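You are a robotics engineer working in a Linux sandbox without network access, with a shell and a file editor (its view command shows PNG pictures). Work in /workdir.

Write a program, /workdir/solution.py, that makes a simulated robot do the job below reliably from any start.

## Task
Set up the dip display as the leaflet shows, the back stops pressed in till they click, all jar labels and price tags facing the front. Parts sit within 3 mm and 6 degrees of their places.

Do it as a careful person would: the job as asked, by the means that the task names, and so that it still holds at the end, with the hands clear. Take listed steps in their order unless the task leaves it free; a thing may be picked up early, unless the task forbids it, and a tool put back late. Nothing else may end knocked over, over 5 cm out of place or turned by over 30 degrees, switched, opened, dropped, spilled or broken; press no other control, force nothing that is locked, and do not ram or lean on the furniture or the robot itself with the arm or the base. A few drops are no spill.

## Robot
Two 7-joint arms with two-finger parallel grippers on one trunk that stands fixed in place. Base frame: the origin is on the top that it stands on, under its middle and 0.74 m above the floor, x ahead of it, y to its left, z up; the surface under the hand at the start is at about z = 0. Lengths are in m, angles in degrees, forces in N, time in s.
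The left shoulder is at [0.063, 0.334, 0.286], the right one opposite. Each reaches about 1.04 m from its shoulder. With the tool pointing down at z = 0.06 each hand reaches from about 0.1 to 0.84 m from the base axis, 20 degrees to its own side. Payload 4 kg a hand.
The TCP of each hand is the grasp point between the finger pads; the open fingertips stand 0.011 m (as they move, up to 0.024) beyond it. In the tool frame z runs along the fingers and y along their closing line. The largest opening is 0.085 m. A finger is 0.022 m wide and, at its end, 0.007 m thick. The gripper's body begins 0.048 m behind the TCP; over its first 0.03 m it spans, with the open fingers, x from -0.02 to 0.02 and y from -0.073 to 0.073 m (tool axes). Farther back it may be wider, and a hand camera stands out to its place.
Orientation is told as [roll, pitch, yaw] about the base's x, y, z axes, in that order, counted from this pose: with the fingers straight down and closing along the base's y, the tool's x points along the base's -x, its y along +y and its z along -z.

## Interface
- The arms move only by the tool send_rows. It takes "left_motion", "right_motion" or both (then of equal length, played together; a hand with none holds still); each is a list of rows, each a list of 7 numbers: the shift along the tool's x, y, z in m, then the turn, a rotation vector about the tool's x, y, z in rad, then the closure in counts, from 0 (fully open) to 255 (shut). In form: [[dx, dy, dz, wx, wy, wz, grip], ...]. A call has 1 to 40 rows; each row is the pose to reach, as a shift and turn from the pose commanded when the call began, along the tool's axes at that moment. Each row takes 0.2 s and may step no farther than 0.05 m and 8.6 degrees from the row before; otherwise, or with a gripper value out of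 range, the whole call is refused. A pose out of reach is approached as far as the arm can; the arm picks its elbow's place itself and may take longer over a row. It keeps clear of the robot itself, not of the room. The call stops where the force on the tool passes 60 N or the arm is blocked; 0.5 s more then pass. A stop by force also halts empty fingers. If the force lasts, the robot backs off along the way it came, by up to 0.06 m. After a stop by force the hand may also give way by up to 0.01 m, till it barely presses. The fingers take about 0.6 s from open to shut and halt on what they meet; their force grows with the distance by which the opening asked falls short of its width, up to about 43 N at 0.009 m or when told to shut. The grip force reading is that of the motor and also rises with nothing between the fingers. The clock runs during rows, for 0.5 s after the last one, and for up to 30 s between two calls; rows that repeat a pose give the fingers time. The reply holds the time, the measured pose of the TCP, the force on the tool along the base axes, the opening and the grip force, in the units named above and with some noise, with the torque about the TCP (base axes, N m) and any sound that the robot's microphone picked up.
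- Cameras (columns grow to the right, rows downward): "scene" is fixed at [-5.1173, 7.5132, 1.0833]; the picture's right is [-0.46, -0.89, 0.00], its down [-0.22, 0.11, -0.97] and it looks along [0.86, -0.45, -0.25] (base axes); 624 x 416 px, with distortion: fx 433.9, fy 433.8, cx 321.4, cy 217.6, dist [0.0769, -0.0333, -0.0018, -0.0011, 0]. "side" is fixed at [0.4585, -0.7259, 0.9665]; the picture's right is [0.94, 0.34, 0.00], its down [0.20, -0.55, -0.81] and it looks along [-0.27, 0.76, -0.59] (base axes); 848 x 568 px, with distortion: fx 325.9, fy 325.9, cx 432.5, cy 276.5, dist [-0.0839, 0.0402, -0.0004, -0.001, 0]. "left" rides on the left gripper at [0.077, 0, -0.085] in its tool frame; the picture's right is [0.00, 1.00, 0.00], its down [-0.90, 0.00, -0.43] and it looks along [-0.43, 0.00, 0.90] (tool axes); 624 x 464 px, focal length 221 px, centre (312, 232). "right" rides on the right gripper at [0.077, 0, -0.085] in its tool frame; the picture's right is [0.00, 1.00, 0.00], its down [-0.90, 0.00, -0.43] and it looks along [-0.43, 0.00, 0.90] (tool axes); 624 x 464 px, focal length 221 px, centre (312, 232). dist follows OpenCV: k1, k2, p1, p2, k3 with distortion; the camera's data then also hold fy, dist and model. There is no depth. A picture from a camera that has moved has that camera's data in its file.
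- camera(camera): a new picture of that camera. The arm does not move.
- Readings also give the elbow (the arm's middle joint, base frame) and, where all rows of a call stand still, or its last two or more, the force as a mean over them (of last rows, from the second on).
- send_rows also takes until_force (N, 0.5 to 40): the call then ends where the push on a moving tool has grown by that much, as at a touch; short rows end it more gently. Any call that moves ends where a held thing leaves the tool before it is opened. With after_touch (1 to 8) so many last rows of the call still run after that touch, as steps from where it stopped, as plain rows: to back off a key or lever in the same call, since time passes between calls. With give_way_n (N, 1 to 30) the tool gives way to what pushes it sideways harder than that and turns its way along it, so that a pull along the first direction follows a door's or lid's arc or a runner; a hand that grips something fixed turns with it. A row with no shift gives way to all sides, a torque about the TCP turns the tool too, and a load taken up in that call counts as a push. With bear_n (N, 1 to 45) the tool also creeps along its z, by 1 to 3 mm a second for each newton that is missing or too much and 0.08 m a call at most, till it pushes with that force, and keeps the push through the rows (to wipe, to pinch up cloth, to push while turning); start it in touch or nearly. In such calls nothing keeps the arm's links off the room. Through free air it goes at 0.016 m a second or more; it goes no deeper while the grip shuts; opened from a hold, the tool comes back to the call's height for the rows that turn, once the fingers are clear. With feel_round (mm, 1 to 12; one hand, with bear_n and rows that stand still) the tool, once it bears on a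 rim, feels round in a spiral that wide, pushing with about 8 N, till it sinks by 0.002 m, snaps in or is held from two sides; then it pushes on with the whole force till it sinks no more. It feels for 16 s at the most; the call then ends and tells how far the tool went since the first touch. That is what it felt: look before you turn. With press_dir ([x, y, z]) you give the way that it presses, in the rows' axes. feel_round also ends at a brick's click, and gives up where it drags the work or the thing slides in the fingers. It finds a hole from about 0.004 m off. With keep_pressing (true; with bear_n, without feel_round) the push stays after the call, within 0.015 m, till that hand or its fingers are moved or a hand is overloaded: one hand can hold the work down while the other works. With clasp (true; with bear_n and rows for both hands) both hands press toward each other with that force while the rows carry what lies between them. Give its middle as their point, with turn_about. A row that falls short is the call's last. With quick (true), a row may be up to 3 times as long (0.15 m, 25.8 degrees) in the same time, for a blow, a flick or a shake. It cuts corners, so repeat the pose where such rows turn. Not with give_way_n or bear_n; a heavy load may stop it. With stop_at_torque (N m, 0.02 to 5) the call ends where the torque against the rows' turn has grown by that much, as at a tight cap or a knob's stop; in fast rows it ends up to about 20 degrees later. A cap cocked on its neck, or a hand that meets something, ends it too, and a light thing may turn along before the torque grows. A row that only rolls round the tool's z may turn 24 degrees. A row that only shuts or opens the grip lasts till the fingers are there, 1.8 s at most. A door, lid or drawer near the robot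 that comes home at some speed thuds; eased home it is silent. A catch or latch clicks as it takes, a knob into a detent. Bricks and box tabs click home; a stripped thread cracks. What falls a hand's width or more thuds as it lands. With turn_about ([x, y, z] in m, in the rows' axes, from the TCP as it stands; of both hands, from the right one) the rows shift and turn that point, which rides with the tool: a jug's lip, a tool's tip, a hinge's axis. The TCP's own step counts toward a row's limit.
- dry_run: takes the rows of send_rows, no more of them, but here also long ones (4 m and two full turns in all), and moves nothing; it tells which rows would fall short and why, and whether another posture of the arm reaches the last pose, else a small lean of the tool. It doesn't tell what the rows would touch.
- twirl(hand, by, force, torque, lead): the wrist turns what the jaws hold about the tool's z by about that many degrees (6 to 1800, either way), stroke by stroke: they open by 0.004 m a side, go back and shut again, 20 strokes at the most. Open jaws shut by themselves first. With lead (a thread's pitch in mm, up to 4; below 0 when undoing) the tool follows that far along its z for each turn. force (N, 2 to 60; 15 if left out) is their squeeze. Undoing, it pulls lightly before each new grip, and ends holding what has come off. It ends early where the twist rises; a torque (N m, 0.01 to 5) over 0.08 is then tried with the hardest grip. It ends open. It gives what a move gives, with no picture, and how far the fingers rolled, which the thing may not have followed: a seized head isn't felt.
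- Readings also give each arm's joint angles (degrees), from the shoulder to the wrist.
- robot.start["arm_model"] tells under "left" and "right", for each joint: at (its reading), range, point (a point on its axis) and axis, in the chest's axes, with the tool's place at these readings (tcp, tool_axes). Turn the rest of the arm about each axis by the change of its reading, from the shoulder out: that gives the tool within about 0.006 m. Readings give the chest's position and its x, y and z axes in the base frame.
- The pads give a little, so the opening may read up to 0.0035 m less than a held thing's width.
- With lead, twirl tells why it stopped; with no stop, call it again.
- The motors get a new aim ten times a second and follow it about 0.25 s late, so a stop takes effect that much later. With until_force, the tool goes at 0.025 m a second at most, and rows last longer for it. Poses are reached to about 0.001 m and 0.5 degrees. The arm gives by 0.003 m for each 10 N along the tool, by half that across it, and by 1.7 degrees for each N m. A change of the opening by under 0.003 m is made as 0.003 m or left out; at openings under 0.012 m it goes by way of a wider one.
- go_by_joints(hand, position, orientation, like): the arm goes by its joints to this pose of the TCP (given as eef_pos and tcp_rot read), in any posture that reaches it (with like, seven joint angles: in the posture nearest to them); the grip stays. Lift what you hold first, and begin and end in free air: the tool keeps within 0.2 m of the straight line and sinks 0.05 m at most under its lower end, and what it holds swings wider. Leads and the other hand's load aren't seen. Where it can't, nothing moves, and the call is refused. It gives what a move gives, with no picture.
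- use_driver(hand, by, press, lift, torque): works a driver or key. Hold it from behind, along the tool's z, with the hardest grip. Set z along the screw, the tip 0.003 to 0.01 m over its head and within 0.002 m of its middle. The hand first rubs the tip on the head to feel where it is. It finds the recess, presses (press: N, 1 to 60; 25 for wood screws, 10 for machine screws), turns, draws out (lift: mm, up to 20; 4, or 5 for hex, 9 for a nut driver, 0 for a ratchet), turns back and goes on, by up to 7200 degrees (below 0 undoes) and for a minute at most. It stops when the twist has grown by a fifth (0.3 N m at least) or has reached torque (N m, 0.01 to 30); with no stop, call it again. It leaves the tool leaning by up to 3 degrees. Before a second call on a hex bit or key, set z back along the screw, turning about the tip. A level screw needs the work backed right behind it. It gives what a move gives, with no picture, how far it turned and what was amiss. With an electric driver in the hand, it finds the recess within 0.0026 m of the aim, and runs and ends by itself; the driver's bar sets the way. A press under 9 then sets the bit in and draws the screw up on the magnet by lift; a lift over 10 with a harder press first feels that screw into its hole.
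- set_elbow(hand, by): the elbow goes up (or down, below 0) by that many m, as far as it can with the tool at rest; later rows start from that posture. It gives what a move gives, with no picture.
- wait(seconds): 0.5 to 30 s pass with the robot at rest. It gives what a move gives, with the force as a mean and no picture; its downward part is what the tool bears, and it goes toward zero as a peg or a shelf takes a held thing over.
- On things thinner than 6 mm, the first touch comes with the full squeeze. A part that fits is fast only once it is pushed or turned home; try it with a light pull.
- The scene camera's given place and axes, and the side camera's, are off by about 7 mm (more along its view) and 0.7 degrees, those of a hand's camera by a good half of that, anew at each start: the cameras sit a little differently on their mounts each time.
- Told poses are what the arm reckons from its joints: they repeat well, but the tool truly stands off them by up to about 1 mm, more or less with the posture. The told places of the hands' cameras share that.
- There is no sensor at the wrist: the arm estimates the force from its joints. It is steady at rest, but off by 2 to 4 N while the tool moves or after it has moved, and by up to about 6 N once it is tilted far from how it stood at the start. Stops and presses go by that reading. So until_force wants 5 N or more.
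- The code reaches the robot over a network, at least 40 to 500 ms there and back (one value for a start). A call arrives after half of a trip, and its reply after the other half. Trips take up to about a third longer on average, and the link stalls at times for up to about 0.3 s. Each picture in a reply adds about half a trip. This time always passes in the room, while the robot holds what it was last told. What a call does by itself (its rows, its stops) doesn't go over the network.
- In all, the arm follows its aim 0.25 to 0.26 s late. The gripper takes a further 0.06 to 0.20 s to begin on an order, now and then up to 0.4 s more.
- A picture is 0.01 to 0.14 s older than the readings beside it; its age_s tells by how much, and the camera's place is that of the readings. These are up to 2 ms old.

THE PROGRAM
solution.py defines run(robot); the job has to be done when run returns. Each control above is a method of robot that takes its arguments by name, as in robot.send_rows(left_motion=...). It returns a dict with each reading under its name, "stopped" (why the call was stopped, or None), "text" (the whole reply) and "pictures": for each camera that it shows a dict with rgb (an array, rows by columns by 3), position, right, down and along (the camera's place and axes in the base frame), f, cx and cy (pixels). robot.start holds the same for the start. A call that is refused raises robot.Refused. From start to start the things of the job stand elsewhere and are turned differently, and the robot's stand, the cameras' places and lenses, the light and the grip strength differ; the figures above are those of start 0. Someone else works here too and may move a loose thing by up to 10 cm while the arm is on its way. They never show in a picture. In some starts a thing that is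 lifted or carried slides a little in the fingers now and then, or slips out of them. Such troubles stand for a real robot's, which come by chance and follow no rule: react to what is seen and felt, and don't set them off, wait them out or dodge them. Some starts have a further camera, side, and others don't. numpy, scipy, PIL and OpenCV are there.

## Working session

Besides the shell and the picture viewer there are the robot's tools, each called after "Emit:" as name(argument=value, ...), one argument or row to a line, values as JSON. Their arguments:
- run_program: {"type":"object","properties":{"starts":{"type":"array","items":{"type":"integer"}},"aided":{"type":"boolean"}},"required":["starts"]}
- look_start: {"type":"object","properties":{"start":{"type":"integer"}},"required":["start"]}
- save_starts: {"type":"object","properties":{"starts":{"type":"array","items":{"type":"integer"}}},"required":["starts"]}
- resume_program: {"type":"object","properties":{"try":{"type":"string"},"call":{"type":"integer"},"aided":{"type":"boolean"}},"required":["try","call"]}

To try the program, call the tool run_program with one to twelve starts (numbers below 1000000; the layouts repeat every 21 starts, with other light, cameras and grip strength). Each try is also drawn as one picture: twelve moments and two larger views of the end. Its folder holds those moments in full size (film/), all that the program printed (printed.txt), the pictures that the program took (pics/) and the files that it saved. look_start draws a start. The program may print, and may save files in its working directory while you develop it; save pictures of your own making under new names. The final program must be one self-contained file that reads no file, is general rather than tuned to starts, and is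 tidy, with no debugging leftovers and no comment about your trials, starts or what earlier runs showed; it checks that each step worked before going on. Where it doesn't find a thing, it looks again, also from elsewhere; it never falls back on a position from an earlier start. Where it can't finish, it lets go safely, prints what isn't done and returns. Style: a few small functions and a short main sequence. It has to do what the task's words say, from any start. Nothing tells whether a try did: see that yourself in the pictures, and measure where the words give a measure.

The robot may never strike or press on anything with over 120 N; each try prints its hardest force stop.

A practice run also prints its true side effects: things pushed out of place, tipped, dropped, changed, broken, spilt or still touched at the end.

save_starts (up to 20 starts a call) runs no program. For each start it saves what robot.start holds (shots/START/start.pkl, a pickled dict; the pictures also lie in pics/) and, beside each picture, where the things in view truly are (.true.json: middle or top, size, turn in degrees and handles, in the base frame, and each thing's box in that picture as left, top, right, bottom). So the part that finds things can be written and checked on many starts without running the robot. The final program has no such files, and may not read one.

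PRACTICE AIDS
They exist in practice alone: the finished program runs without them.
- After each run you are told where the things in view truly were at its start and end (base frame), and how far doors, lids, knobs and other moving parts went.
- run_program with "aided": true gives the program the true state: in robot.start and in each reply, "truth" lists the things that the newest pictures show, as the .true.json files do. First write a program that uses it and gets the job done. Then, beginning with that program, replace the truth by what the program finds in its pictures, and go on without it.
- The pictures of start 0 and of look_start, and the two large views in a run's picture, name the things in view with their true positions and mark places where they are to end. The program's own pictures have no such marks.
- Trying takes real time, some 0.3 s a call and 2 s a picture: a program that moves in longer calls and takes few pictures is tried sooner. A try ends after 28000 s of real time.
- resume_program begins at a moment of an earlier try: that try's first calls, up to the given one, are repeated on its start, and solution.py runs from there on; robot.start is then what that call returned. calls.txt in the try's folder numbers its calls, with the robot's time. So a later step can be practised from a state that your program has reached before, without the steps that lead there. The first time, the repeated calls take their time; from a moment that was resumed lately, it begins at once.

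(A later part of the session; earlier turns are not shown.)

```bash
cd /workdir; cat src/c_see.py src/d_plan.py
```

```text
# ---------------------------------------------------------------- pictures

CELL = 0.004
LABEL = 80  # a jar's label reaches this many degrees to either side of its front
TABLE = Body('table', pose())


def features(rgb):
    """Log colours in which hue counts for more than brightness."""
    logs = np.log(np.maximum(rgb, 0) + 20)
    return logs - 0.55 * logs.mean(-1, keepdims=True)


class View:
    """One picture of a hand's camera. `blockers` are the robot's parts as they stood then."""

    def __init__(self, picture, arm, blockers):
        axes = np.stack([picture['right'], picture['down'], picture['along']], 1)
        self.told = pose(picture['position'], Rotation.from_matrix(axes).as_matrix())
        self.arm, self.blockers = arm, blockers
        self.f, self.centre = picture['f'], np.array([picture['cx'], picture['cy']]) - 0.5
        self.rgb = cv2.GaussianBlur(picture['rgb'].astype(np.float32), (0, 0), 0.6)
        self.size = np.array(self.rgb.shape[1::-1])

    @property
    def pose(self):
        return self.told @ self.arm.mount

    def pixels(self, points):
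        local = apply(inv(self.pose), points)
        return local[..., :2] / np.maximum(local[..., 2:], 1e-4) * self.f + self.centre

    def rays(self, pixels):
        flat = (pixels - self.centre) / self.f
        return unit(np.c_[flat, np.ones(len(flat))] @ self.pose[:3, :3].T)

    def inside(self, pixels, rim=3):
        return ((pixels > rim) & (pixels < self.size - 1 - rim)).all(-1)

    def colours(self, pixels):
        """The white-balanced colours at a grid of pixels."""
        grid = pixels.astype(np.float32)
        return self.arm.gain * cv2.remap(self.rgb, grid[..., 0], grid[..., 1], cv2.INTER_CUBIC,
                                         borderMode=cv2.BORDER_REPLICATE)

    def unblocked(self):
        grid = np.stack(np.meshgrid(*(np.arange(n // 8) * 8 + 3.5 for n in self.size)), -1)
        free = Scene(self.blockers).cast(self.pose[:3, 3], self.rays(grid.reshape(-1, 2)))[1] < 0
        return cv2.erode(free.reshape(grid.shape[:2]).astype(np.uint8), np.ones((2, 2))) > 0

    def shows(self, pixels):
        """Which pixels lie in the picture and are not hidden by the robot."""
        cells = np.clip(pixels, 0, self.size - 1).astype(int) // 8
        return self.inside(pixels) & self.unblocked[cells[..., 1], cells[..., 0]]


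def grid_over(low, high, step):
    xs, ys = (np.arange(a, b + step / 2, step) for a, b in zip(low, high))
    return np.stack(np.meshgrid(xs, ys, [0.], indexing='ij'), -1)[:, :, 0]


def white_balance(arm, views):
    """Scale the camera's colours so that the bare table between the arms has its known tint."""
    pixels = [v.pixels(grid_over((0.1, -0.3), (0.4, 0.3), 0.01)) for v in views]
    seen = np.vstack([v.colours(p)[v.shows(p)] for v, p in zip(views, pixels)])
    logs = features(seen)
    crowd = (np.linalg.norm(logs[:, None] - logs[::10], axis=2) < 0.04).sum(1)
    arm.gain = arm.gain * TINTS['table'] / np.median(seen[np.linalg.norm(logs - logs[crowd.argmax()], axis=1) < 0.08], 0)


def layers(bodies, ground):
    """Bodies seen from straight above: the height, colour features and places of each patch of one colour."""
    scene = Scene(bodies)
    places = grid_over(scene.low.min(0)[:2] - 0.01, scene.high.max(0)[:2] + 0.01, 0.001).reshape(-1, 3)
    rays = unit(places - Z * 100)
    depth, _, tints = Scene(bodies + [ground]).cast(Z * 100, rays)
    keys = np.c_[((100 + depth * rays[:, 2]) / 0.005).round(), (tints / 25).round()]
    out = []
    for key in np.unique(keys[np.isfinite(keys).all(1)], axis=0):
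        own = (keys == key).all(1)
        if own.sum() > 80:
            out.append((key[0] * 0.005, features(tints[own].mean(0)), places[own]))
    return out


def search(views, bodies, low, high, yaws, ground=TABLE):
    """Slide and turn bodies over a region; the (match, pose) of the best places, the best first."""
    grid, patches, maps = grid_over(low, high, CELL), layers(bodies, ground), {}
    for height in {p[0] for p in patches}:
        maps[height] = np.zeros((*grid.shape[:2], 5), np.float32)
        for view in views:
            pixels, sight = view.pixels(grid + Z * height), view.pose[:3, 3] - grid
            logs, weight = features(view.colours(pixels)), view.shows(pixels) * unit(sight)[..., 2] ** 4
            maps[height] += weight[..., None] * np.dstack([logs, (logs ** 2).sum(-1), np.ones(grid.shape[:2])])
    reach = int(max(np.linalg.norm(p[2], axis=1).max() for p in patches) / CELL) + 1
    bins = (np.arange(-reach, reach + 2) - 0.5) * CELL
    shares = np.array([len(p[2]) ** 0.5 for p in patches])
    tints, matches = np.array([p[1] for p in patches]), []
    for yaw in yaws:
        kernels = [np.histogram2d(*apply(pose(turn=Z * yaw), p[2])[:, :2].T, (bins, bins))[0] / len(p[2]) for p in patches]
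        sums = np.array([share / shares.sum() * cv2.filter2D(maps[p[0]], -1, k, borderType=cv2.BORDER_CONSTANT)
                         for p, k, share in zip(patches, kernels, shares)])
        count = sums[..., 4].sum(0).clip(0.01)
        sums /= count[..., None]
        seen, wanted = sums[..., :3].sum(0), np.tensordot(sums[..., 4], tints, (0, 0))
        together = np.einsum('lxyc,lc->xy', sums[..., :3], tints) - (seen * wanted).sum(-1)
        spread = (sums[..., 3].sum(0) + np.tensordot(sums[..., 4], (tints ** 2).sum(1), (0, 0))
                  - (seen ** 2).sum(-1) - (wanted ** 2).sum(-1))
        trust = (count - 0.01) / (count + 0.04)
        matches.append(2 * together / (spread.clip(1e-3) + ((seen - wanted) ** 2).sum(-1)) * trust)
    best, turn = np.max(matches, 0), np.argmax(matches, 0)
    peaks = np.argwhere((best == maximum_filter(best, 11)) & (best > 0.1))
    return sorted(((best[i, j], pose(grid[i, j], Z * yaws[turn[i, j]])) for i, j in peaks), key=lambda p: -p[0])[:40]


class Edges:
    """The edges that some bodies should show in a view, and where the picture has them."""

    def __init__(self, view, bodies, others, reach):
        scene, eye = Scene(bodies + others + view.blockers), view.pose[:3, 3]
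        rows = []
        for i, (solid, body) in enumerate(zip(scene.solids, scene.owners)):
            if solid.crisp and body in bodies:
                planes = scene.planes[i][solid.faces]
                front = planes[..., :3] @ eye + planes[..., 3] > 0
                sharp = (planes[:, 0, :3] * planes[:, 1, :3]).sum(1) < 0.8
                keep = front.any(1) & (sharp | ~front.all(1))
                rows.append(np.c_[apply(body.pose, solid.points), solid.along @ body.pose[:3, :3].T,
                                  np.full(len(keep), i)][keep])
        rows = np.vstack(rows)
        rows = rows[view.inside(view.pixels(rows[:, :3]), 5)]
        sight = rows[:, :3] - eye
        rows = rows[scene.cast(eye, unit(sight), rows[:, 6].astype(int))[0] > np.linalg.norm(sight, axis=1) - MM]
        pixels = view.pixels(rows[:, :3])
        across = unit((view.pixels(rows[:, :3] + rows[:, 3:6] * 1e-4) - pixels) @ [[0, 1], [-1, 0]] + 1e-12)
        sides = [scene.cast(eye, view.rays(pixels + s * across))[2] for s in (-1, 1, -3.5, 3.5)]
        step = sides[1] - sides[0]
        keep = (np.linalg.norm(step, axis=1) > 35) & np.isfinite(sides[2] + sides[3]).all(1)
        self.view, self.points, self.across, self.expected = view, rows[keep, :3], across[keep], keep.sum()
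        self.found, self.strong = pixels[keep], np.zeros(self.expected, bool)
        if self.expected:
            self.trace(step[keep], reach)

    def trace(self, step, reach):
        """Look across each edge for the expected step in colour, the nearer the better."""
        offsets = np.arange(-reach - 1, reach + 1.01, 0.5)
        colours = self.view.colours(self.found[:, None] + offsets[:, None] * self.across[:, None])
        slope = colours[:, 2:] - colours[:, :-2]
        rise = (slope * unit(step)[:, None]).sum(-1)
        rise -= 0.5 * np.linalg.norm(slope - rise[..., None] * unit(step)[:, None], axis=-1)
        peaked = (rise[:, 1:-1] >= rise[:, :-2]) & (rise[:, 1:-1] >= rise[:, 2:])
        size = np.linalg.norm(step, axis=1)
        worth = peaked * np.minimum(rise[:, 1:-1], 0.4 * size[:, None]) * (1 - 0.5 * (offsets[2:-2] / reach) ** 2)
        k, i = worth.argmax(1) + 1, np.arange(len(step))
        before, top, after = rise[i, k - 1], rise[i, k], rise[i, k + 1]
        offset = offsets[k + 1] + 0.25 * (before - after) / np.minimum(before - 2 * top + after, -1e-6)
        self.strong = worth.max(1) > np.maximum(0.06 * size, 3)
        self.found = self.found + (self.strong * offset)[:, None] * self.across

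    def misses(self, change=np.eye(4)):
        return ((self.view.pixels(apply(change, self.points)) - self.found) * self.across).sum(1)[self.strong]


def match(views, bodies, others):
    """The share of the bodies' edges that the views show in their places, and how many there should be."""
    edges = [Edges(v, bodies, others, 2) for v in views]
    expected = sum(e.expected for e in edges)
    return sum((np.abs(e.misses()) < 1).sum() for e in edges) / max(expected, 1), expected


def clarity(view, bodies, others):
    """How much of some bodies a view shows, and how near."""
    return match([view], bodies, others)[1] / np.linalg.norm(view.pose[:3, 3] - bodies[0].pose[:3, 3]) ** 2


def colour_of(views, body, others):
    """Which of the lanes' colours the top of a jar or a tag has."""
    top, scene, hue = apply(body.pose, Z * body.solids[0].corners[:, 2].max()), Scene(others), np.zeros(3)
    for view in views:
        sight, pixel = top - view.pose[:3, 3], view.pixels(top[None, None])
        if view.shows(pixel) and scene.cast(view.pose[:3, 3], unit(sight)[None])[0] > np.linalg.norm(sight):
            hue += np.log(view.colours(pixel)[0, 0].clip(1)) / (sight @ sight)
    return max(LANES, key=lambda c: unit(np.log(TINTS[c]) - np.log(TINTS[c]).mean()) @ hue)


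def solve(residuals, spread):
    """The robust least-squares change, each part of it held back by its prior spread."""
    return spread * least_squares(lambda x: residuals(x * spread), np.zeros(len(spread)), loss='cauchy', max_nfev=12,
                                  xtol=1e-3, ftol=1e-3).x


def spreads(shift, turn):
    """Six prior spreads from mm and degrees, each one number or three."""
    return np.r_[np.ones(3) * shift * MM, np.radians(np.ones(3) * turn)] + 1e-7


def fit(views, bodies, others, spread, reaches=(5, 3, 2), axes=None):
    """Move bodies as one till their edges lie on those of the views. `spread` counts along `axes`."""
    axes = pose(bodies[0].pose[:3, 3]) if axes is None else axes
    total = np.zeros(6)
    for reach in reaches:
        edges = [Edges(v, bodies, others, reach) for v in views]

        def change(six):
            return axes @ untwist(total + six) @ inv(untwist(total)) @ inv(axes)

        six = solve(lambda x: np.concatenate([e.misses(change(x)) / (0.25 * reach) for e in edges]
                                             + [0.6 * (total + x) / spread]), spread)
        for body in bodies:
            body.pose = change(six) @ body.pose
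        total += six
    return match(views, bodies, others)


def calibrate(arm, views, base, others):
    """Find how the camera sits on the hand, and the base's place with it, from views of the base."""
    spread = np.r_[spreads(4, 0.5), spreads((5, 5, 0), (0, 0, 2))]
    for reach in (9, 6, 4, 3, 2, 2):
        edges = [Edges(v, [base], others, reach) for v in views]
        mount, place = twist(arm.mount), base.pose

        def residuals(x):
            arm.mount, base.pose = untwist(mount + x[:6]), place @ untwist(x[6:])
            return np.concatenate([e.misses(base.pose @ inv(place)) / (0.25 * reach) for e in edges]
                                  + [np.r_[mount + x[:6], x[6:]] / spread])

        residuals(solve(residuals, spread))
    return match(views, [base], others)


def label_profile(view, jar, others):
    """For each degree round a jar: how much the view shows pale label rather than filling, and the weight of that."""
    normals = np.array([heading(a) for a in range(360)])
    points = apply(jar.pose, normals * 0.027 + np.arange(18, 43, 3)[:, None, None] * MM * Z)
    sight, pixels = points - view.pose[:3, 3], view.pixels(points)
    far = np.linalg.norm(sight, axis=2)
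    facing = -(unit(sight) * (normals @ jar.pose[:3, :3].T)).sum(-1)
    free = Scene(others).cast(view.pose[:3, 3], unit(sight).reshape(-1, 3))[0].reshape(far.shape) > far
    free = cv2.erode(np.tile(free & view.shows(pixels), 3).astype(np.uint8), np.ones((3, 9)))[:, 360:720]
    weight = free * ((facing - 0.35) / 0.25).clip(0, 1) * (0.22 / far) ** 2
    colours = view.colours(pixels)
    pale = (colours.min(-1) - 0.56 * colours.max(-1)) / (colours.max(-1) + 20)
    return ((pale / 0.12).clip(-1, 1) * weight).mean(0), weight.mean(0)


def read_label(views, jar, others):
    """Turn a jar's pose to its label; how well each of the label's two ends was seen."""
    pale, weight = np.sum([label_profile(v, jar, others) for v in views], 0)
    pale, off = pale / (weight + 0.3), np.abs((np.arange(360) - np.arange(360)[:, None]) % 360 - 180)
    agreement = (LABEL - off).clip(-3, 3) @ pale
    turn = agreement.argmax()
    jar.pose = jar.pose @ pose(turn=Z * turn)
    ends = [np.roll(pale, -turn - 180 - side * LABEL)[side * np.r_[-12:-3, 4:13]] for side in (-1, 1)]
    return [min(end[:9].mean(), -end[9:].mean()) for end in ends]


# ---------------------------------------------------------------- grasps

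# Ways to pinch each kind: closing axis, width, points between the pads, their distance from the fingertips, cost.
PINCHES = dict(
    divider=[(Y, 4, [(0, 0, 32)], 10, 0), (Y, 4, [(x, 0, 34) for x in (-30, 30)], 10, 1),
             (Y, 4, [(x, 0, 34) for x in (-55, 55)], 10, 2.5), (Z, 40, [(x, 0, 32) for x in (-28, 0, 28)], 1, 2)],
    fence=[(X, 4, [(0, 0, 26)], 9, 0), (X, 4, [(0, y, 28) for y in (0, -68, 68)], 8, 2.5),
           (Z, 34, [(0, y, 17) for y in (-45, 0, 45)], 1, 2)],
    stop=[(Y, 12, [(1, 0, 36)], 10, 0), (Y, 12, [(4, 0, 32), (2, 0, 42), (7, 0, 34)], 8, 1),
          (Y, 44, [(-14.5, 0, 45), (-14.5, 0, 57)], 0.5, 4), (X, 3, [(-14.5, y, 52) for y in (-20, 20)], 8, 3),
          (X, 3, [(-14.5, y, 57) for y in (-22, 22)], 5, 4)],
    press=[(Y, 0, [(2, 0, 54)], 0, 0), (X, 0, [(-2, 0, 54)], 0, 0)],
    tag=[(X, 9, [(0, 0, 36)], 6, 0), (X, 9, [(0, y, 36) for y in (-12, 12)], 6, 0.7),
         (X, 9, [(0, y, 36) for y in (-22, 22)], 6, 1.5), (Y, 56, [(0, 0, 38), (-3, 0, 40)], 2, 1.5), (Y, 56, [(0, 0, 24)], 0.5, 3),
         (Z, 42, [(0, y, 21) for y in (-14, 0, 14)], 3, 3)],
    flag=[(X, 4, [(0, 0, 130)], 10, 0), (X, 4, [(0, y, 135) for y in (-25, 25)], 10, 2),
          (Y, 12, [(0, 0, z) for z in (50, 75)], 1, 3)],
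    jar=[(heading(a), w, [(0, 0, z)], depth, cost) for a in range(0, 180, 15)
         for w, z, depth, cost in ((46, 67, 6.5, 0), (54, 35, 10, 3))])
TWO_FACED = ('divider', 'fence', 'flag')
BACK = 0.045


class Grasp:
    """A tool pose in a part's frame, with the width between the fingers."""

    def __init__(self, where, width, cost):
        self.pose, self.width, self.cost = where, width, cost
        self.opening = width + (0.006 if width > 0.055 else 0.010 if width > 0.005 else 0.012)

    def hand(self, opened=True):
        return bare_hand(round((self.opening if opened else self.width) / MM))


@functools.cache
def grasps(kind):
    out = []
    for closing, width, points, depth, cost in PINCHES[kind]:
        for point, lean, side in itertools.product(points, range(0, 360, 5 if kind == 'tag' else 10), (-1, 1)):
            along = apply(pose(turn=closing * lean), X if closing[2] else -Z)
            place = np.array(point) * MM + along * (depth * MM - tip(width * MM))
            out.append(Grasp(frame(place, along, side * closing), width * MM, cost))
    return out


def backed(tool, by=BACK):
    return shifted(tool, -by * tool[:3, 2])


def effort(arm, grasp, where):
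    """The cost of a grasp on a part at a pose, as far as the arm goes."""
    tool = where @ grasp.pose
    lean = angle(tool[:3, 2], -Z)
    return np.inf if lean > 70 else (lean / 25) ** 2 + 2 * arm.strain(tool)


def tightness(arm, grasp, part, where, scene):
    """The cost of the narrowest gap while the hand comes to or leaves a part at a pose; inf if it can't."""
    tool = where @ grasp.pose
    hovers = backed(tool), shifted(tool, Z * 0.03), shifted(tool, Z * 0.09)
    if max(map(arm.strain, hovers)) == np.inf or not arm.links_clear(tool, scene):
        return np.inf
    opened = [backed(tool, by) for by in (0, 0.015, 0.03, BACK)] + [shifted(hovers[0], Z * 0.04)]
    itself = Scene([part.at(where)])
    ways = ([(itself, grasp.hand(), p) for p in opened[:2]] + [(scene, grasp.hand(), p) for p in opened]
            + [(scene, grasp.hand(False), p) for p in hovers[1:]])
    least = 0.005
    for others, hand, place in ways:
        gap = others.clearance(hand, place, least)
        least = least if others is itself and gap > MM else gap
        if least < MM:
            return np.inf
    return 2 * (1 - least / 0.005) ** 2


def choices(arms, part, ends, most, banned=()):
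    """The best few (cost, arm, grasp) that suit a part at each (pose, scene) of `ends`."""
    cheap = [(g.cost + arm.idle + sum(effort(arm, g, where) for where, _ in ends), arm, g) for arm in arms for g in grasps(part.kind)
             if (arm, g) not in banned]
    found = []
    for cost, arm, grasp in sorted((c for c in cheap if c[0] < np.inf), key=lambda c: c[0]):
        if len(found) >= most and cost > found[most - 1][0]:
            break
        for where, scene in ends:
            cost = cost + tightness(arm, grasp, part, where, scene) if cost < np.inf else cost
        if cost < np.inf:
            found = sorted(found + [(cost, arm, grasp)], key=lambda c: c[0])
    return found[:most]


def releases(kind, goal):
    """Poses at which to let a part go. A tag may be tipped forward, for room beside the jars, and drop home."""
    if kind != 'tag':
        return [goal, goal @ pose(turn=Z * 180)] if kind in TWO_FACED else [goal]
    mouth = pose(Z * 0.011)
    return [goal @ mouth @ pose(turn=-Y * tipped) @ inv(mouth) @ pose(Z * short)
            for tipped, short in ((0, 0), (0, 0.005), (3, 0.003), (6, 0.005))]


def stands(part, room):
    """Poses at which a part can be left for a new grip: free holes for a stop, the bare table for a jar or a tag."""
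    others = [b for b in room.things + room.frame if b is not part and b.kind != 'table']
    if part.kind == 'stop':
        holes = [room.one(holder).pose @ place for holder in ('base', 'board') for kind, _, place in SEATS[holder]
                 if kind == 'stop']
        return [h for h in holes if all(apart(h, b.pose)[0] > 0.02 for b in room.things if b.kind == 'stop')]
    scene = Scene(others)
    spots = [np.array([x, y, 0]) for x in np.arange(0.16, 0.46, 0.04) for y in np.arange(-0.28, 0.29, 0.04)]
    room_round = [scene.distance(np.array([spot + Z * z for z in (0.005, 0.06)]), 0.11) for spot in spots]
    best = []
    for k in np.argsort([abs(spot[1]) / 10 - free for spot, free in zip(spots, room_round)]):
        if room_round[k] > 0.05 and all(np.linalg.norm(spots[k] - other) > 0.1 for other in best):
            best.append(spots[k])
    yaws = dict(tag=(0, -60, 60), jar=(0, 120, -120)).get(part.kind, ())
    return [pose(spot, Z * yaw) for spot in best[:3] for yaw in yaws]


def next_move(room, parts, goal):
    """The best (part, arm, grasp, pose to leave it at) toward a goal: there at once, or by way of a stand."""
    def hop(part, start, ends):
        scene = room.scene(part)
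        options = [(cost + 0.4 * k * (part.kind == 'tag'), part, arm, grasp, end) for k, end in enumerate(ends)
                   for cost, arm, grasp in choices(room.arms, part, [(start, scene), (end, scene)], 1, room.banned)]
        return min(options, key=lambda o: o[0], default=(np.inf,))

    best = min((hop(part, part.pose, releases(part.kind, goal)) for part in parts), key=lambda o: o[0])
    for part in parts if best[0] > 9 else ():
        for stand in stands(part, room):
            first = hop(part, part.pose, [stand])
            if first[0] + 3 < best[0]:
                cost = first[0] + hop(part, stand, releases(part.kind, goal))[0] + 3
                best = (cost, *first[1:]) if cost < best[0] else best
    return best


def viewpoint(arm, target, far, scene, dislike):
    """The best (cost, arm, tool pose) for seeing a point from about this far; `dislike` rates a camera pose."""
    options = []
    leans = [Z * 0] + [heading(a) * 25 for a in range(0, 360, 90)]
    for yaw, lean, slant, more in itertools.product(range(0, 360, 20), leans, (15, 45), (0, 0.04, 0.08)):
        turn = pose(turn=lean) @ pose(turn=Z * yaw) @ pose(turn=DOWN)
        tool = shifted(turn, target - apply(turn, LENS[:3, 3] + (far + more) * apply(pose(turn=-Y * slant), Z)))
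        options.append((2 * arm.strain(tool) + dislike(tool @ LENS) + 15 * more + apart(arm.pose, tool)[1] / 120, tool))
    hand = bare_hand(round(WIDEST / MM))
    for cost, tool in sorted((o for o in options if o[0] < np.inf), key=lambda o: o[0]):
        eye = apply(tool, LENS[:3, 3])
        if (scene.clearance(hand, tool) > 0.018 and arm.links_clear(tool, scene)
                and scene.distance(np.linspace(eye, target, 12)[:6], 0.01) > 0):
            return cost, arm, tool
    return np.inf, arm, None
```

```bash
cd /workdir; cat src/e_room.py src/f_work.py; cat mk.py tail_log.py dev.py ed.py tools.py
```

```text
# ---------------------------------------------------------------- the room

TOP = (0, -0.8), (0.56, 0.8)
YAWS = range(-48, 49, 6)


def from_above(target):
    """Rates a camera pose by how far it is from straight above a point."""
    return lambda camera: angle(camera[:3, 3] - target, Z) / 20


class Room:
    """The robot and what it knows of the things round it."""

    def __init__(self, robot):
        self.robot, self.arms = robot, [Arm(robot, name) for name in ('left', 'right')]
        self.frame = [Body('trunk', pose())] + [Body('column', pose(arm.shoulder)) for arm in self.arms]
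        self.things = [TABLE, Body('backdrop', pose(X * 0.24)), Body('unknown', pose())]
        self.banned = set()

    def one(self, kind):
        return next(b for b in self.things if b.kind == kind)

    def others(self, bodies):
        return [b for b in self.things if b not in bodies]

    def group(self, body):
        """A body's holder with all that stands in it."""
        holder = body.holder or body
        return [holder] + [b for b in self.things if b.holder is holder]

    def scene(self, *without):
        return Scene(self.others(without) + self.frame)

    def other(self, arm):
        return self.arms[1 - self.arms.index(arm)]

    def go(self, arm, tool):
        """Bring a hand to a pose, with the other hand out of the way."""
        for mover, goal in ((self.other(arm), self.other(arm).rest), (arm, tool)):
            if mover is arm or not mover.idle:
                mover.travel(goal, Scene(self.others([mover.held])), Scene(self.frame + self.other(mover).bodies()))

    def look(self, arm):
        picture = self.robot.camera(camera=arm.name)['pictures'][arm.name]
        return View(picture, arm, self.frame + arm.bodies()[:1] + self.other(arm).bodies())

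    def peek(self, target, far, dislike, arms=None):
        """Take a picture of a point from a good place."""
        options = [viewpoint(arm, target, far, self.scene(), dislike) for arm in arms or self.arms]
        _, arm, tool = min(options, key=lambda o: o[0] + o[1].idle)
        if tool is None:
            raise Trouble('found no place to look from')
        self.go(arm, tool)
        arm.fingers(WIDEST)
        return self.look(arm)

    def sweep(self, radius, bearings):
        """Pictures of the whole top from high above."""
        views = []
        for arm, bearing in itertools.product(self.arms, bearings):
            self.go(arm, arm.unchart([bearing * np.sign(arm.shoulder[1]), radius, 0.38, 0, 0, 0]))
            views.append(self.look(arm))
        return views

    def locate(self, views, bodies, yaws, region=TOP, most=3):
        """The (match, bodies) for the best free place at which the views show bodies given about their origin."""
        known = [b for b in self.things if b.kind != 'unknown']
        taken, found = Scene(known + self.frame), []
        middles = np.array([apply(b.pose, b.solids[0].corners.mean(0)) for b in bodies])
        for _, where in search(views, bodies, *region, yaws):
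            trial = [b.at(where @ b.pose) for b in bodies]
            if (len(found) < 4 and taken.distance(apply(where, middles), 0.01) > 0.005
                    and (not trial[0].colour or trial[0].colour == colour_of(views, trial[0], known))):
                best = sorted(views, key=lambda v: -clarity(v, trial, known))[:most]
                share, count = fit(best, trial, known, spreads((8, 8, 0), (0, 0, 4)), (7, 4, 2, 2))
                found.append((share * count / (count + 20), trial))
                if found[-1][0] > 0.6:
                    break
        return max(found, key=lambda f: f[0], default=(0, None))

    def discover(self, views, bodies, yaws, most=3):
        """Add bodies to the things where the views show them; look from elsewhere if they don't."""
        for radius in (0.22, 0.4, None):
            share, found = self.locate(views, bodies, yaws, most=most)
            if share > 0.4:
                for part in found[1:]:
                    part.holder = found[0]
                self.things += found
                return found[0]
            if radius:
                views += self.sweep(radius, (-50, -10, 30, 70))
        raise Trouble(f'cannot find the {bodies[0]}')

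    def survey(self):
        """Find the base, calibrate the hand cameras on it, then find all the parts."""
        self.go(self.arms[0], self.arms[0].rest)
        views = self.sweep(0.3, (65, 15, -35))
        for arm in self.arms:
            white_balance(arm, [v for v in views if v.arm is arm])
        base = self.discover(views, [Body('base', pose())], YAWS, most=1)
        self.one('backdrop').pose = base.pose
        for arm in self.arms[::-1]:
            own = []
            for _ in range(5):
                own.append(self.peek(base.pose[:3, 3], 0.28, lambda camera: from_above(base.pose[:3, 3])(camera)
                                     - min((apart(camera, v.pose)[1] for v in own), default=0) / 15, [arm]))
            if calibrate(arm, own, base, [TABLE])[0] < 0.5:
                raise Trouble(f'the {arm.name} camera does not make out the base')
            views += own
        self.one('backdrop').pose = base.pose
        for holder in ('rack', 'board'):
            self.discover(views, [Body(holder, pose())] + [Body(k, p, c) for k, c, p in SEATS[holder]], YAWS)
        for colour in list(LANES) * 2:
            self.discover(views, [Body('jar', pose(), colour)], [0])
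        self.things.remove(self.one('unknown'))


# ---------------------------------------------------------------- handling parts

def align(room, view, body):
    """Fit a body, with its holder and all in that, to a close view; how the group moved."""
    group, before = room.group(body), body.pose
    level = pose(group[0].pose[:3, 3] * [1, 1, 0], Z * yaw_of(group[0].pose)) @ inv(group[0].pose)
    for member in group:
        member.pose = level @ member.pose
    turn = (0.15, 0.15, 0 if group[0].kind == 'jar' else 0.7)
    fit([view], group, room.others(group), spreads((2, 2, 0.6), turn), (7, 4, 2, 2))
    return body.pose @ inv(before)


def face(room, jar):
    """Find a jar's place and label from pictures of the label's two ends."""
    views, ends, others = [], [0, 0], room.others([jar])
    for _ in range(4):
        middle, side = jar.pose[:3, 3] + Z * 0.03, 2 * np.argmin(ends) - 1
        wanted = jar.pose[:3, :3] @ (heading(180 + side * LABEL) + Z)
        views.append(room.peek(middle, 0.22, lambda camera: angle(camera[:3, 3] - middle, wanted) / 8))
        fit(views, [jar], others, spreads((3, 3, 0), 0), (7, 4, 2))
        ends = read_label(views, jar, others)
        if min(ends) > 0.4:
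            break
    return ends


def pick(room, arm, part, grasp):
    """Take a part and lift it clear of its seat."""
    room.go(arm, backed(part.pose @ grasp.pose))
    arm.fingers(grasp.opening)
    view = room.look(arm)
    align(room, view, part)
    if match([view], [part], room.others([part]))[0] < 0.3:
        raise Trouble(f'the {part} is not where it was')
    tool = part.pose @ grasp.pose
    arm.move(backed(tool, 0.025))
    if arm.probe(tool, 10) > 0.003:
        arm.move(backed(tool))
        raise Trouble(f'the fingers met something at the {part}')
    arm.settle(tool)
    arm.fingers(0)
    if abs(arm.gap - grasp.width) > 0.004:
        arm.fingers(grasp.opening)
        arm.move(backed(tool))
        raise Trouble(f'the fingers missed the {part}')
    arm.held, arm.grasp, part.holder = part, inv(part.pose) @ tool, None
    room.look(arm)
    arm.move(shifted(tool, Z * 0.025), 0.007)


def put(room, arm, grasp, end, beyond):
    """Set the held part down at a pose, feeling for its seat up to `beyond` that, and let it go."""
    part, scene = arm.held, room.scene(arm.held)
    holder = next((b for b in room.things if b.kind in SEATS and Scene([b]).distance(end[None, :3, 3], 0.01) < MM), None)
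    rise = next((h for h in np.arange(0.02, 0.09, 0.005)
                 if scene.clearance(Scene([part.at(pose())]), shifted(end, Z * h)) > 0.007), 0.09)
    room.go(arm, shifted(end @ arm.grasp, Z * rise))
    view = room.look(arm)
    if holder:
        end = align(room, view, holder) @ end
    tool, arm.clicked = end @ arm.grasp, False
    for dx, dy in ((0, 0), (0, 1), (0, -1), (1, 0), (-1, 0)):
        aim = shifted(tool, end[:3, :3] @ [dx * 0.002, dy * 0.002, 0])
        arm.settle(shifted(aim, Z * rise))
        arm.probe(shifted(aim, -Z * beyond), 15)
        rise = arm.pose[2, 3] - tool[2, 3] + 0.004
        if rise < 0.008:
            break
        arm.move(shifted(arm.pose, Z * 0.004))
    else:
        raise Trouble(f'the {part} does not go in')
    arm.held, part.pose, part.holder = None, end, holder
    arm.fingers(grasp.opening)
    arm.move(backed(arm.pose), 0.015)
    room.look(arm)


def press(room, stop):
    """Press a back stop straight down with the closed fingertips till it clicks."""
    scene = room.scene()
    tools = [(effort(arm, g, stop.pose) + arm.idle, arm, g) for arm in room.arms for g in grasps('press')]
    for cost, arm, grasp in sorted(tools, key=lambda t: t[0]):
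        tool = stop.pose @ grasp.pose
        if cost < 4 and min(scene.clearance(grasp.hand(False), shifted(tool, Z * h)) for h in (0.006, 0.03)) > 0.0015:
            break
    else:
        raise Trouble('no hand can press the stop')
    room.go(arm, shifted(tool, Z * 0.03))
    arm.fingers(0)
    align(room, room.look(arm), stop)
    tool = stop.pose @ grasp.pose
    arm.settle(shifted(tool, Z * 0.01))
    free, sunk, arm.clicked = arm.force, np.zeros(3), False
    arm.probe(shifted(tool, -Z * 0.01), 10)
    while not arm.clicked and np.linalg.norm(arm.force) < 53 and sunk[2] > -0.06:
        push = arm.force - free
        step = np.r_[push[:2] * 0.0002, -0.005 if push[2] < 30 else -0.002]
        sunk += step
        if arm.nudge(step)['stopped']:
            sunk *= 0
            break
    arm.nudge(Z * 0.002 - sunk)
    arm.move(shifted(tool, Z * 0.03))
    if not arm.clicked:
        raise Trouble('the stop does not click')


def install(room, kind, colour, place):
    """Bring a part of a kind to its place on the base."""
    for _ in range(3):
        goal = room.one('base').pose @ place
        parts = [b for b in room.things if (b.kind, b.colour) == (kind, colour) and not b.seated]
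        if kind == 'jar':
            parts = [min(parts, key=lambda b: apart(b.pose, goal)[0])]
            face(room, parts[0])
        cost, *move = next_move(room, parts, goal)
        if cost == np.inf:
            raise Trouble(f'no hand can bring the {parts[0]} to its place')
        part, arm, grasp, end = move
        pick(room, arm, part, grasp)
        put(room, arm, grasp, end, 0 if MM < apart(end, goal)[0] < 0.02 else 0.012)
        if apart(end, goal)[0] < 0.02:
            part.seated = True
            if kind == 'stop' and not arm.clicked:
                press(room, part)
            if kind == 'tag':
                part.pose = room.one('base').pose @ place
            return
    raise Trouble(f'the {kind} is not in its place')


def run(robot):
    room = Room(robot)
    try:
        room.survey()
        for step in STEPS:
            base = room.one('base').pose
            for seat in sorted(step, key=lambda s: min(np.hypot(*((base @ s[2])[:3, 3] - a.shoulder)[:2]) for a in room.arms)):
                install(room, *seat)
        room.go(room.arms[0], room.arms[0].rest)
    except Trouble as why:
        print('Not done:', why)
# usage: mk.py tail.py  -> solution.py = sources + tail
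import sys,glob
src=''.join(open(f).read() for f in sorted(glob.glob('/workdir/src/[a-y]_*.py')))
open('/workdir/solution.py','w').write(src+''.join('\n\n'+open(f).read() for f in sys.argv[1:]))
import sys, time, pickle, traceback, re
_run=run
class _Spy:
    def __init__(s,r): s.r=r; s.start=r.start; s.Refused=r.Refused; s.n=0; s.t=0; s.truth=[]; s.note=''
    def __getattr__(s,name):
        f=getattr(s.r,name)
        def call(**k):
            try: r=f(**k)
            except s.r.Refused as e: print('      !! refused',name,e); raise
            s.n+=1; s.t=r.get('t',s.t); s.last=r
            if 'truth' in r: s.truth=r['truth']
            _T.write(f'--- {s.n} {name} {[(a,len(b) if isinstance(b,list) else b) for a,b in k.items()]}\n{r["text"]}\n')
            h='left' if 'left_motion' in k or k.get('hand')=='left' else 'right'
            snd=[l for l in r['text'].split('\n') if re.search('sound|heard|click|thud',l,re.I)]
            if name=='dry_run':
                if 'fall short' in r['text']: print(f'      #{s.n} dry',h,r['text'][:400].replace('\n',' | '))
            elif name!='camera' and (r.get('stopped') or snd or 'until_force' in k or name!='send_rows' or abs(r[h+'_ft_force'][2])>9):
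                print(f'      #{s.n} t={s.t:.0f}',name,h,k.get('until_force',k.get('by','')),np.round(np.array(r[h+'_eef_pos'])*1000,1),'F',r[h+'_ft_force'],'gap',r[h+'_finger_gap'],re.sub('the force on the tool changed.*','touch',r.get('stopped') or '')[:150],snd or '')
            return r
        return call
def _fmt(v):
    if isinstance(v,Arm): return v.name
    if isinstance(v,Grasp): return 'grasp(w%d %s lean%.0f)'%(v.width*1000,np.round(v.pose[:3,3]*1000),angle(v.pose[:3,2],-Z))
    if isinstance(v,Body): return '%s@%s/%.0f'%(v,np.round(v.pose[:3,3]*1000,1),yaw_of(v.pose))
    if isinstance(v,np.ndarray) and v.shape==(4,4): return '%s/%.1f'%(np.round(v[:3,3]*1000,1),yaw_of(v))
    if isinstance(v,(list,tuple)): return '['+' '.join(map(_fmt,v[:1] if v and isinstance(v[0],(Body,View)) else v[:5]))+']'
    if isinstance(v,(float,np.floating)): return '%.3g'%v
    if isinstance(v,(Room,View)) or callable(v): return ''
    return str(v)
_depth=[0]
def _trace(owner,name,enter=True):
    f=owner[name] if isinstance(owner,dict) else getattr(owner,name)
    def g(*a,**k):
        pre=' '*_depth[0]; c=time.process_time(); txt=' '.join(filter(None,map(_fmt,a)))
        if enter: print(f'{pre}> {name} #{_S.n} t={_S.t:.0f}',txt)
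        _depth[0]+=1
        try: r=f(*a,**k)
        except Trouble as e: print(f'{pre}!! {name}: {type(e).__name__} {e}'); raise
        finally: _depth[0]-=1
        if r is not None or not enter: print(f'{pre}= {name}',txt if not enter else '','->',_fmt(r),'(%.1fs)'%(time.process_time()-c))
        return r
    if isinstance(owner,dict): owner[name]=g
    else: setattr(owner,name,g)
_NAMES=dict(divider='divider',stop='stop',fence='fence',jar='jar',tag='price tag',flag='flag')
def _versus(b):
    c=(lambda S:apply(b.pose,(S.low.min(0)+S.high.max(0))/2))(Scene([b.at(pose())]))
    T=[t for t in _S.truth if _NAMES.get(b.kind,'?') in t['name'] and (b.colour or '') in t['name']]
    if not T: return None
    t=min(T,key=lambda t:np.linalg.norm(t['centre']-c)); off=90; m=180 if b.kind in TWO_FACED else 360
    return np.round((t['centre']-c)*1000,1),round((t['yaw']+off-yaw_of(b.pose)+m/2)%m-m/2,1),t['tilt']
_look=Room.look
def _look2(room,arm):
    v=_look(room,arm); v.n=_S.n; who=sys._getframe(1).f_code.co_name
    pickle.dump(dict(n=_S.n,who=who,arm=arm.name,pose=arm.pose,gap=arm.gap,mount=arm.mount,gain=arm.gain,told=v.told,f=v.f,centre=v.centre,truth=_S.truth,
        held=room.things.index(arm.held) if arm.held else None,blockers=[(b.kind,b.pose) for b in v.blockers],other_gap=room.other(arm).gap,
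        things=[(b.kind,b.colour,b.pose,room.things.index(b.holder) if b.holder else None,b.seated) for b in room.things]),_L); _L.flush()
    out=[]
    if _S.truth:
        for b in room.things:
            d=_versus(b) if b.kind in _NAMES else None
            if d and (b is arm.held or b is _S.part or 4<np.linalg.norm(d[0])<110 and b.kind=='jar' and b.pose[2,3]<0.01 and np.linalg.norm(d[0])<_S.__dict__.get('lim',50)): out.append(f'{b}{"*" if b is arm.held else ""} true-est {d[0]} yaw {d[1]} tilt {d[2]}')
    print(' '*_depth[0]+f'look #{_S.n} {arm.name} ({who})','; '.join(out))
    return v
Room.look=_look2
def run(robot):
    global _S,_T,_L
    out=sys.stdout; sys.stdout=open('log.txt','w',buffering=1); _T=open('texts.txt','w',buffering=1); _L=open('looks.pkl','wb'); _S=_Spy(robot); _S.part=None
    np.set_printoptions(suppress=True,linewidth=200)
    G=globals()
    def remember(name,i):
        f=G[name]
        def g(*a,**k): _S.part=a[i]; return f(*a,**k)
        G[name]=g
    remember('pick',2); remember('face',1)
    for n in _ENTER:
        if n in G: _trace(G,n)
        elif hasattr(Room,n): _trace(Room,n)
        elif hasattr(Arm,n): _trace(Arm,n)
    for n in _EXIT:
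        if n in G: _trace(G,n,False)
        elif hasattr(Room,n): _trace(Room,n,False)
    try: _run(_S)
    except Exception: traceback.print_exc(file=sys.stdout); print('CRASH',file=out)
    print('END t=%.0f cpu=%.0f calls=%d'%(_S.t,time.process_time(),_S.n))
    sys.stdout.flush(); print(''.join(l for l in open('log.txt') if l.startswith(('Not done','END')))[:300],file=out); sys.stdout=out
_ENTER='install pick put face swing survey press'.split()
_EXIT='locate calibrate next_move align read_label'.split()
import glob, pickle, types, json, sys
from tools import mont, truth, ld
SRC=''.join(open(f).read() for f in sorted(glob.glob('/workdir/src/[a-y]_*.py')))
import os
if open('/workdir/built.py').read()!=SRC:
    open(f'/workdir/b{os.getpid()}.tmp','w').write(SRC); os.replace(f'/workdir/b{os.getpid()}.tmp','/workdir/built.py')
from built import *
TOOL_DOWN=np.diag([-1.,1,-1])
class FakeHand:
    def __init__(s,mount=None): s.mount=np.eye(4) if mount is None else mount
    def set(s,P,gap): s.pose=P; s.gap=gap; return s
    def body(s): return Body('hand',s.pose,solids=gripper(round(s.gap/MM)))
def oldview(f,hand):
    d=ld(f); return View(d['pic'],hand.set(pose(d['p'],d['R']),d['gap']))
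def true_world(s):
    T=truth(s); g=lambda n:[t for t in T if n in t['name']]
    W=[Body('table',pose())]
    def P(t): return pose([*t['centre'][:2],t['foot_top_z'][0]],Z*(t['yaw']+90))
    f=g('front fence')[0]; rack=pose([*f['centre'][:2],0],Z*f['yaw'])@pose([0,-0.072,0]); W.append(Body('rack',rack))
    W+=[Body('divider',rack@pose([0,y*MM,0.008])) for y in (-72,-36,0,36)]+[Body('fence',rack@pose([0,0.072,0.006],Z*90))]
    f=g('flag')[0]; board=pose([*f['centre'][:2],0],Z*f['yaw'])@pose([-0.030,0.115,0]); W.append(Body('board',board))
    W+=[Body('stop',board@pose([0.03,y*MM,0.006])) for y in (85,10,-65)]
    W+=[Body('tag',board@pose([-0.035,y*MM,0.005]),c) for y,c in zip((85,10,-65),('red','yellow','green'))]
    W+=[Body('flag',board@pose([0.03,-0.115,0.005],Z*90))]
    W+=[Body('jar',P(t),t['name'].split()[0]) for t in g('jar')]
    W.append(Body('base',pose([*BASES[s%21],0])))
    return W
BASES={0:(.29,.1),7:(.29,-.1),12:(.29,-.2),15:(.29,-.2)}
BASES.update({s:(.29,.2) for s in (2,3,4,6,8,9,11,17,19)}); BASES.update({s:(.24,.25) for s in (5,13,16)}); BASES.update({s:(.24,-.25) for s in (1,10,14,18)})
def overlay(v,bodies,scale=2,gamma=0.6):
    sc=Scene(bodies+[v.hand_body]); im=np.clip((v.rgb[...,::-1].clip(0,255)/255)**gamma*270,0,255).astype('u1'); im=cv2.resize(im,None,fx=scale,fy=scale,interpolation=cv2.INTER_CUBIC)
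    eye=v.pose[:3,3]
    for i,(s,b) in enumerate(zip(sc.solids,sc.owners)):
        if b.kind=='table': continue
        P=apply(b.pose,s.points); front=(sc.planes[i][:,:3]@eye+sc.planes[i][:,3]>0)[s.faces]
        n=sc.planes[i][:,:3][s.faces]; sharp=(n[:,0]*n[:,1]).sum(1)<0.9
        P=P[front.any(1)&(sharp|~front.all(1))]
        if not len(P): continue
        d,_,_=sc.cast(eye,unit(P-eye),np.full(len(P),i)); P=P[d>np.linalg.norm(P-eye,axis=1)-0.001]
        for u in v.pixels(P):
            if v.inside(u,0): cv2.circle(im,tuple((((u+0.5)*scale-0.5)*16).round().astype(int)),14,(255,0,255) if b.kind!='hand' else (0,255,0),-1,cv2.LINE_AA,4)
    return im
LANES=dict(red=68,yellow=0,green=-68)
def goals(W):
    g=lambda k,c=None:[b for b in W if b.kind==k and (c is None or b.colour==c)]
    B=g('base')[0].pose; at=lambda x,y,z:B@pose(np.array([x,y,z])*MM)
    out=[(b,at(0,y,8)) for b,y in zip(g('divider'),(-102,-34,34,102))]
    out+=[(b,at(47,y,10)) for b,y in zip(g('stop'),(68,0,-68))]+[(g('fence')[0],at(-87,0,6))]
    for k,x in enumerate((1.5,-55.5)): out+=[(g('jar',c)[k],at(x,y,20)) for c,y in LANES.items()]
    out+=[(g('tag',c)[0],at(-114,y,4)) for c,y in LANES.items()]+[(g('flag')[0],at(80,0,5))]
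    return out
def arms_of(s):
    R=types.SimpleNamespace(start=ld(f'/workdir/shots/{s}/start.pkl')); return [Arm(R,n) for n in ('left','right')]
def fixed(W,arms):
    B=[b for b in W if b.kind=='base'][0]
    return [Body('backdrop',B.pose),Body('trunk',pose())]+[Body('column',pose(a.shoulder)) for a in arms]
class FakeRoom:
    def __init__(s,k):
        s.things=true_world(k); s.arms=arms_of(k); f=fixed(s.things,s.arms); s.things.append(f[0]); s.frame=f[1:]; s.banned=set()
        s.homes={'stop':[b.pose for b in s.things if b.kind=='stop']}; s.G=[(b.kind,b.colour,g) for b,g in goals(s.things)]
    def goals(s): return s.G
    def scene(s,part=None): return Scene([b for b in s.things+s.frame if b is not part])
def rack_parts(): return [Body('rack',pose())]+[Body('divider',pose([0,y*MM,0.008])) for y in (-72,-36,0,36)]+[Body('fence',pose([0,0.072,0.006],Z*90))]
def board_parts(): return [Body('board',pose())]+[Body('stop',pose([0.03,y*MM,0.006])) for y in (85,10,-65)]+[Body('tag',pose([-0.035,y*MM,0.005]),c) for y,c in zip((85,10,-65),('red','yellow','green'))]+[Body('flag',pose([0.03,-0.115,0.005],Z*90))]
def load_survey(f):
    k,V=ld(f); arms=arms_of(k); A={a.name:a for a in arms}; fr=[Body('trunk',pose())]+[Body('column',pose(a.shoulder)) for a in arms]; out=[]
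    for d in V:
        v=View(d['pic'],A[d['arm']],fr+[Body('hand',d['pose'],solids=gripper(round(d['gap']/MM)))]); v.tag=d['tag']; out.append(v)
    return k,arms,out
def err(a,b):
    t=twist(inv(a)@b); return np.r_[t[:3]*1000,np.degrees(t[3:])].round(1)
def show(v,bodies,others,scale=2,reach=2):
    im=np.clip((v.rgb[...,::-1].clip(0,255)/255)**0.8*265,0,255).astype('u1'); im=cv2.resize(im,None,fx=scale,fy=scale,interpolation=cv2.INTER_CUBIC)
    e=Edges(v,bodies,others,reach); U=v.pixels(e.points); m=np.abs(((U-e.found)*e.across).sum(1))
    for u,s,d in zip(U,e.strong,m): cv2.circle(im,tuple((((u+0.5)*scale-0.5)*16).round().astype(int)),int(7*scale),(0,255,0) if s and d<1 else (255,0,255) if s else (0,0,255),-1,cv2.LINE_AA,4)
    return im
def looks(run):
    run=run if run.startswith('runs') else glob.glob(f'/workdir/runs/{run}*')[0]; out={}; f=open(run+'/looks.pkl','rb')
    F=sorted((x for x in glob.glob(run+'/pics/*.png') if '/000_' not in x),key=lambda x:int(x.split('/')[-1].split('_')[0]))
    while True:
        try: d=pickle.load(f); d['run']=run; d['file']=F[len(out)]; out[d['n']]=d
        except Exception: return out
def restore(d):
    "-> view, things, held"
    rgb=cv2.imread(d['file'])[...,::-1]; T=d['told']
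    pic=dict(rgb=rgb,position=T[:3,3],right=T[:3,0],down=T[:3,1],along=T[:3,2],f=d['f'],cx=d['centre'][0]+.5,cy=d['centre'][1]+.5)
    gaps=iter((d['gap'],d['other_gap']))
    B=[Body(k,p,solids=gripper(round(next(gaps)/MM)) if k=='hand' else None) for k,p in d['blockers']]
    v=View(pic,types.SimpleNamespace(mount=d['mount'],gain=d['gain'],pose=d['pose'],name=d['arm']),B)
    W=[Body(k,p,c) for k,c,p,_,_ in d['things']]
    for b,(_,_,_,h,s) in zip(W,d['things']): b.holder=None if h is None else W[h]; b.seated=s
    return v,W,(None if d['held'] is None else W[d['held']])
def wire(v,bodies,W,scale=3,gamma=0.55,box=None):
    sc=Scene(W+v.blockers); im=np.clip((v.rgb[...,::-1].clip(0,255)/255)**gamma*270,0,255).astype('u1'); im=cv2.resize(im,None,fx=scale,fy=scale,interpolation=cv2.INTER_CUBIC)
    eye=v.pose[:3,3]
    for i,(s,b) in enumerate(zip(sc.solids,sc.owners)):
        if b not in bodies: continue
        P=apply(b.pose,s.points); front=(sc.planes[i][:,:3]@eye+sc.planes[i][:,3]>0)[s.faces]
        n=sc.planes[i][:,:3][s.faces]; sharp=(n[:,0]*n[:,1]).sum(1)<0.9
        P=P[front.any(1)&(sharp|~front.all(1))]
        if not len(P): continue
        d,_,_=sc.cast(eye,unit(P-eye),np.full(len(P),i)); P=P[d>np.linalg.norm(P-eye,axis=1)-0.001]
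        for u in v.pixels(P):
            if v.inside(u,0): cv2.circle(im,tuple((((u+0.5)*scale-0.5)*16).round().astype(int)),18,(255,0,255),-1,cv2.LINE_AA,4)
    return im if box is None else im[box[1]*scale:box[3]*scale,box[0]*scale:box[2]*scale]
def sub(f,*pairs):
    s=open(f).read()
    for a,b in zip(pairs[::2],pairs[1::2]):
        assert a in s,(f,a); s=s.replace(a,b)
    open(f,'w').write(s)
def cut(f,a,b,new):
    s=open(f).read(); i=s.index(a); j=s.index(b,i+1) if b else len(s); open(f,'w').write(s[:i]+new+s[j:])
import json, glob, pickle, numpy as np, cv2
def truth(s):
    out=[]
    for f in glob.glob(f'/workdir/shots/{s}/pics/*.true.json'):
        for t in json.load(open(f))['things']:
            if not any(t['name']==u['name'] and t['centre']==u['centre'] for u in out): out.append(t)
    return sorted(out,key=lambda t:(t['name'],t['centre'][1]))
def mont(files,out,cols=2,scale=1.0,rot=False,crop=None):
    ims=[]
    for f in files:
        a=cv2.imread(f) if isinstance(f,str) else f
        if crop: a=a[crop[1]:crop[3],crop[0]:crop[2]]
        if rot: a=a[::-1,::-1]
        a=cv2.resize(a,None,fx=scale,fy=scale,interpolation=cv2.INTER_CUBIC if scale>1 else cv2.INTER_AREA)
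        ims.append(a)
    h=max(a.shape[0] for a in ims); w=max(a.shape[1] for a in ims)
    ims=[np.pad(a,((0,h-a.shape[0]),(0,w-a.shape[1]),(0,0))) for a in ims]
    while len(ims)%cols: ims.append(np.zeros_like(ims[0]))
    cv2.imwrite(out,np.vstack([np.hstack(ims[i:i+cols]) for i in range(0,len(ims),cols)]))
def ray(p,uv): 
    return p['along']+p['right']*(uv[0]-p['cx'])/p['f']+p['down']*(uv[1]-p['cy'])/p['f']
def back(p,uv,z):
    d=ray(p,uv); return p['position']+d*(z-p['position'][2])/d[2]
def tri(obs):
    A=np.zeros((3,3)); b=np.zeros(3)
    for p,uv in obs:
        d=ray(p,uv); d/=np.linalg.norm(d); M=np.eye(3)-np.outer(d,d); A+=M; b+=M@p['position']
    return np.linalg.solve(A,b)
def ld(f): return pickle.load(open(f,'rb'))
np.set_printoptions(precision=4,suppress=True,linewidth=200)
def proj(p,P):
    q=np.asarray(P)-p['position']; z=q@p['along']
    return np.stack([q@p['right']/z*p['f']+p['cx'],q@p['down']/z*p['f']+p['cy']],-1)
def rectify(p,c,half,res,z,yaw=0):
    X,Y=np.meshgrid(np.arange(half[0],-half[0],-res),np.arange(half[1],-half[1],-res),indexing='ij')
    cs,sn=np.cos(np.radians(yaw)),np.sin(np.radians(yaw))
    uv=proj(p,np.stack([c[0]+cs*X-sn*Y,c[1]+sn*X+cs*Y,0*X+z],-1)).astype('f4')
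    return cv2.remap(p['rgb'],uv[...,0],uv[...,1],cv2.INTER_CUBIC)[...,::-1].copy()
def grid(im,half,res,step=0.01):
    for k in np.arange(-round(half[0]/step),round(half[0]/step)+1):
        v=int(round((half[0]-k*step)/res)); cv2.line(im,(0,v),(8 if k%5 else 20,v),(0,255,255),1)
    for k in np.arange(-round(half[1]/step),round(half[1]/step)+1):
        u=int(round((half[1]-k*step)/res)); cv2.line(im,(u,0),(u,8 if k%5 else 20),(0,255,255),1)
    return im
```

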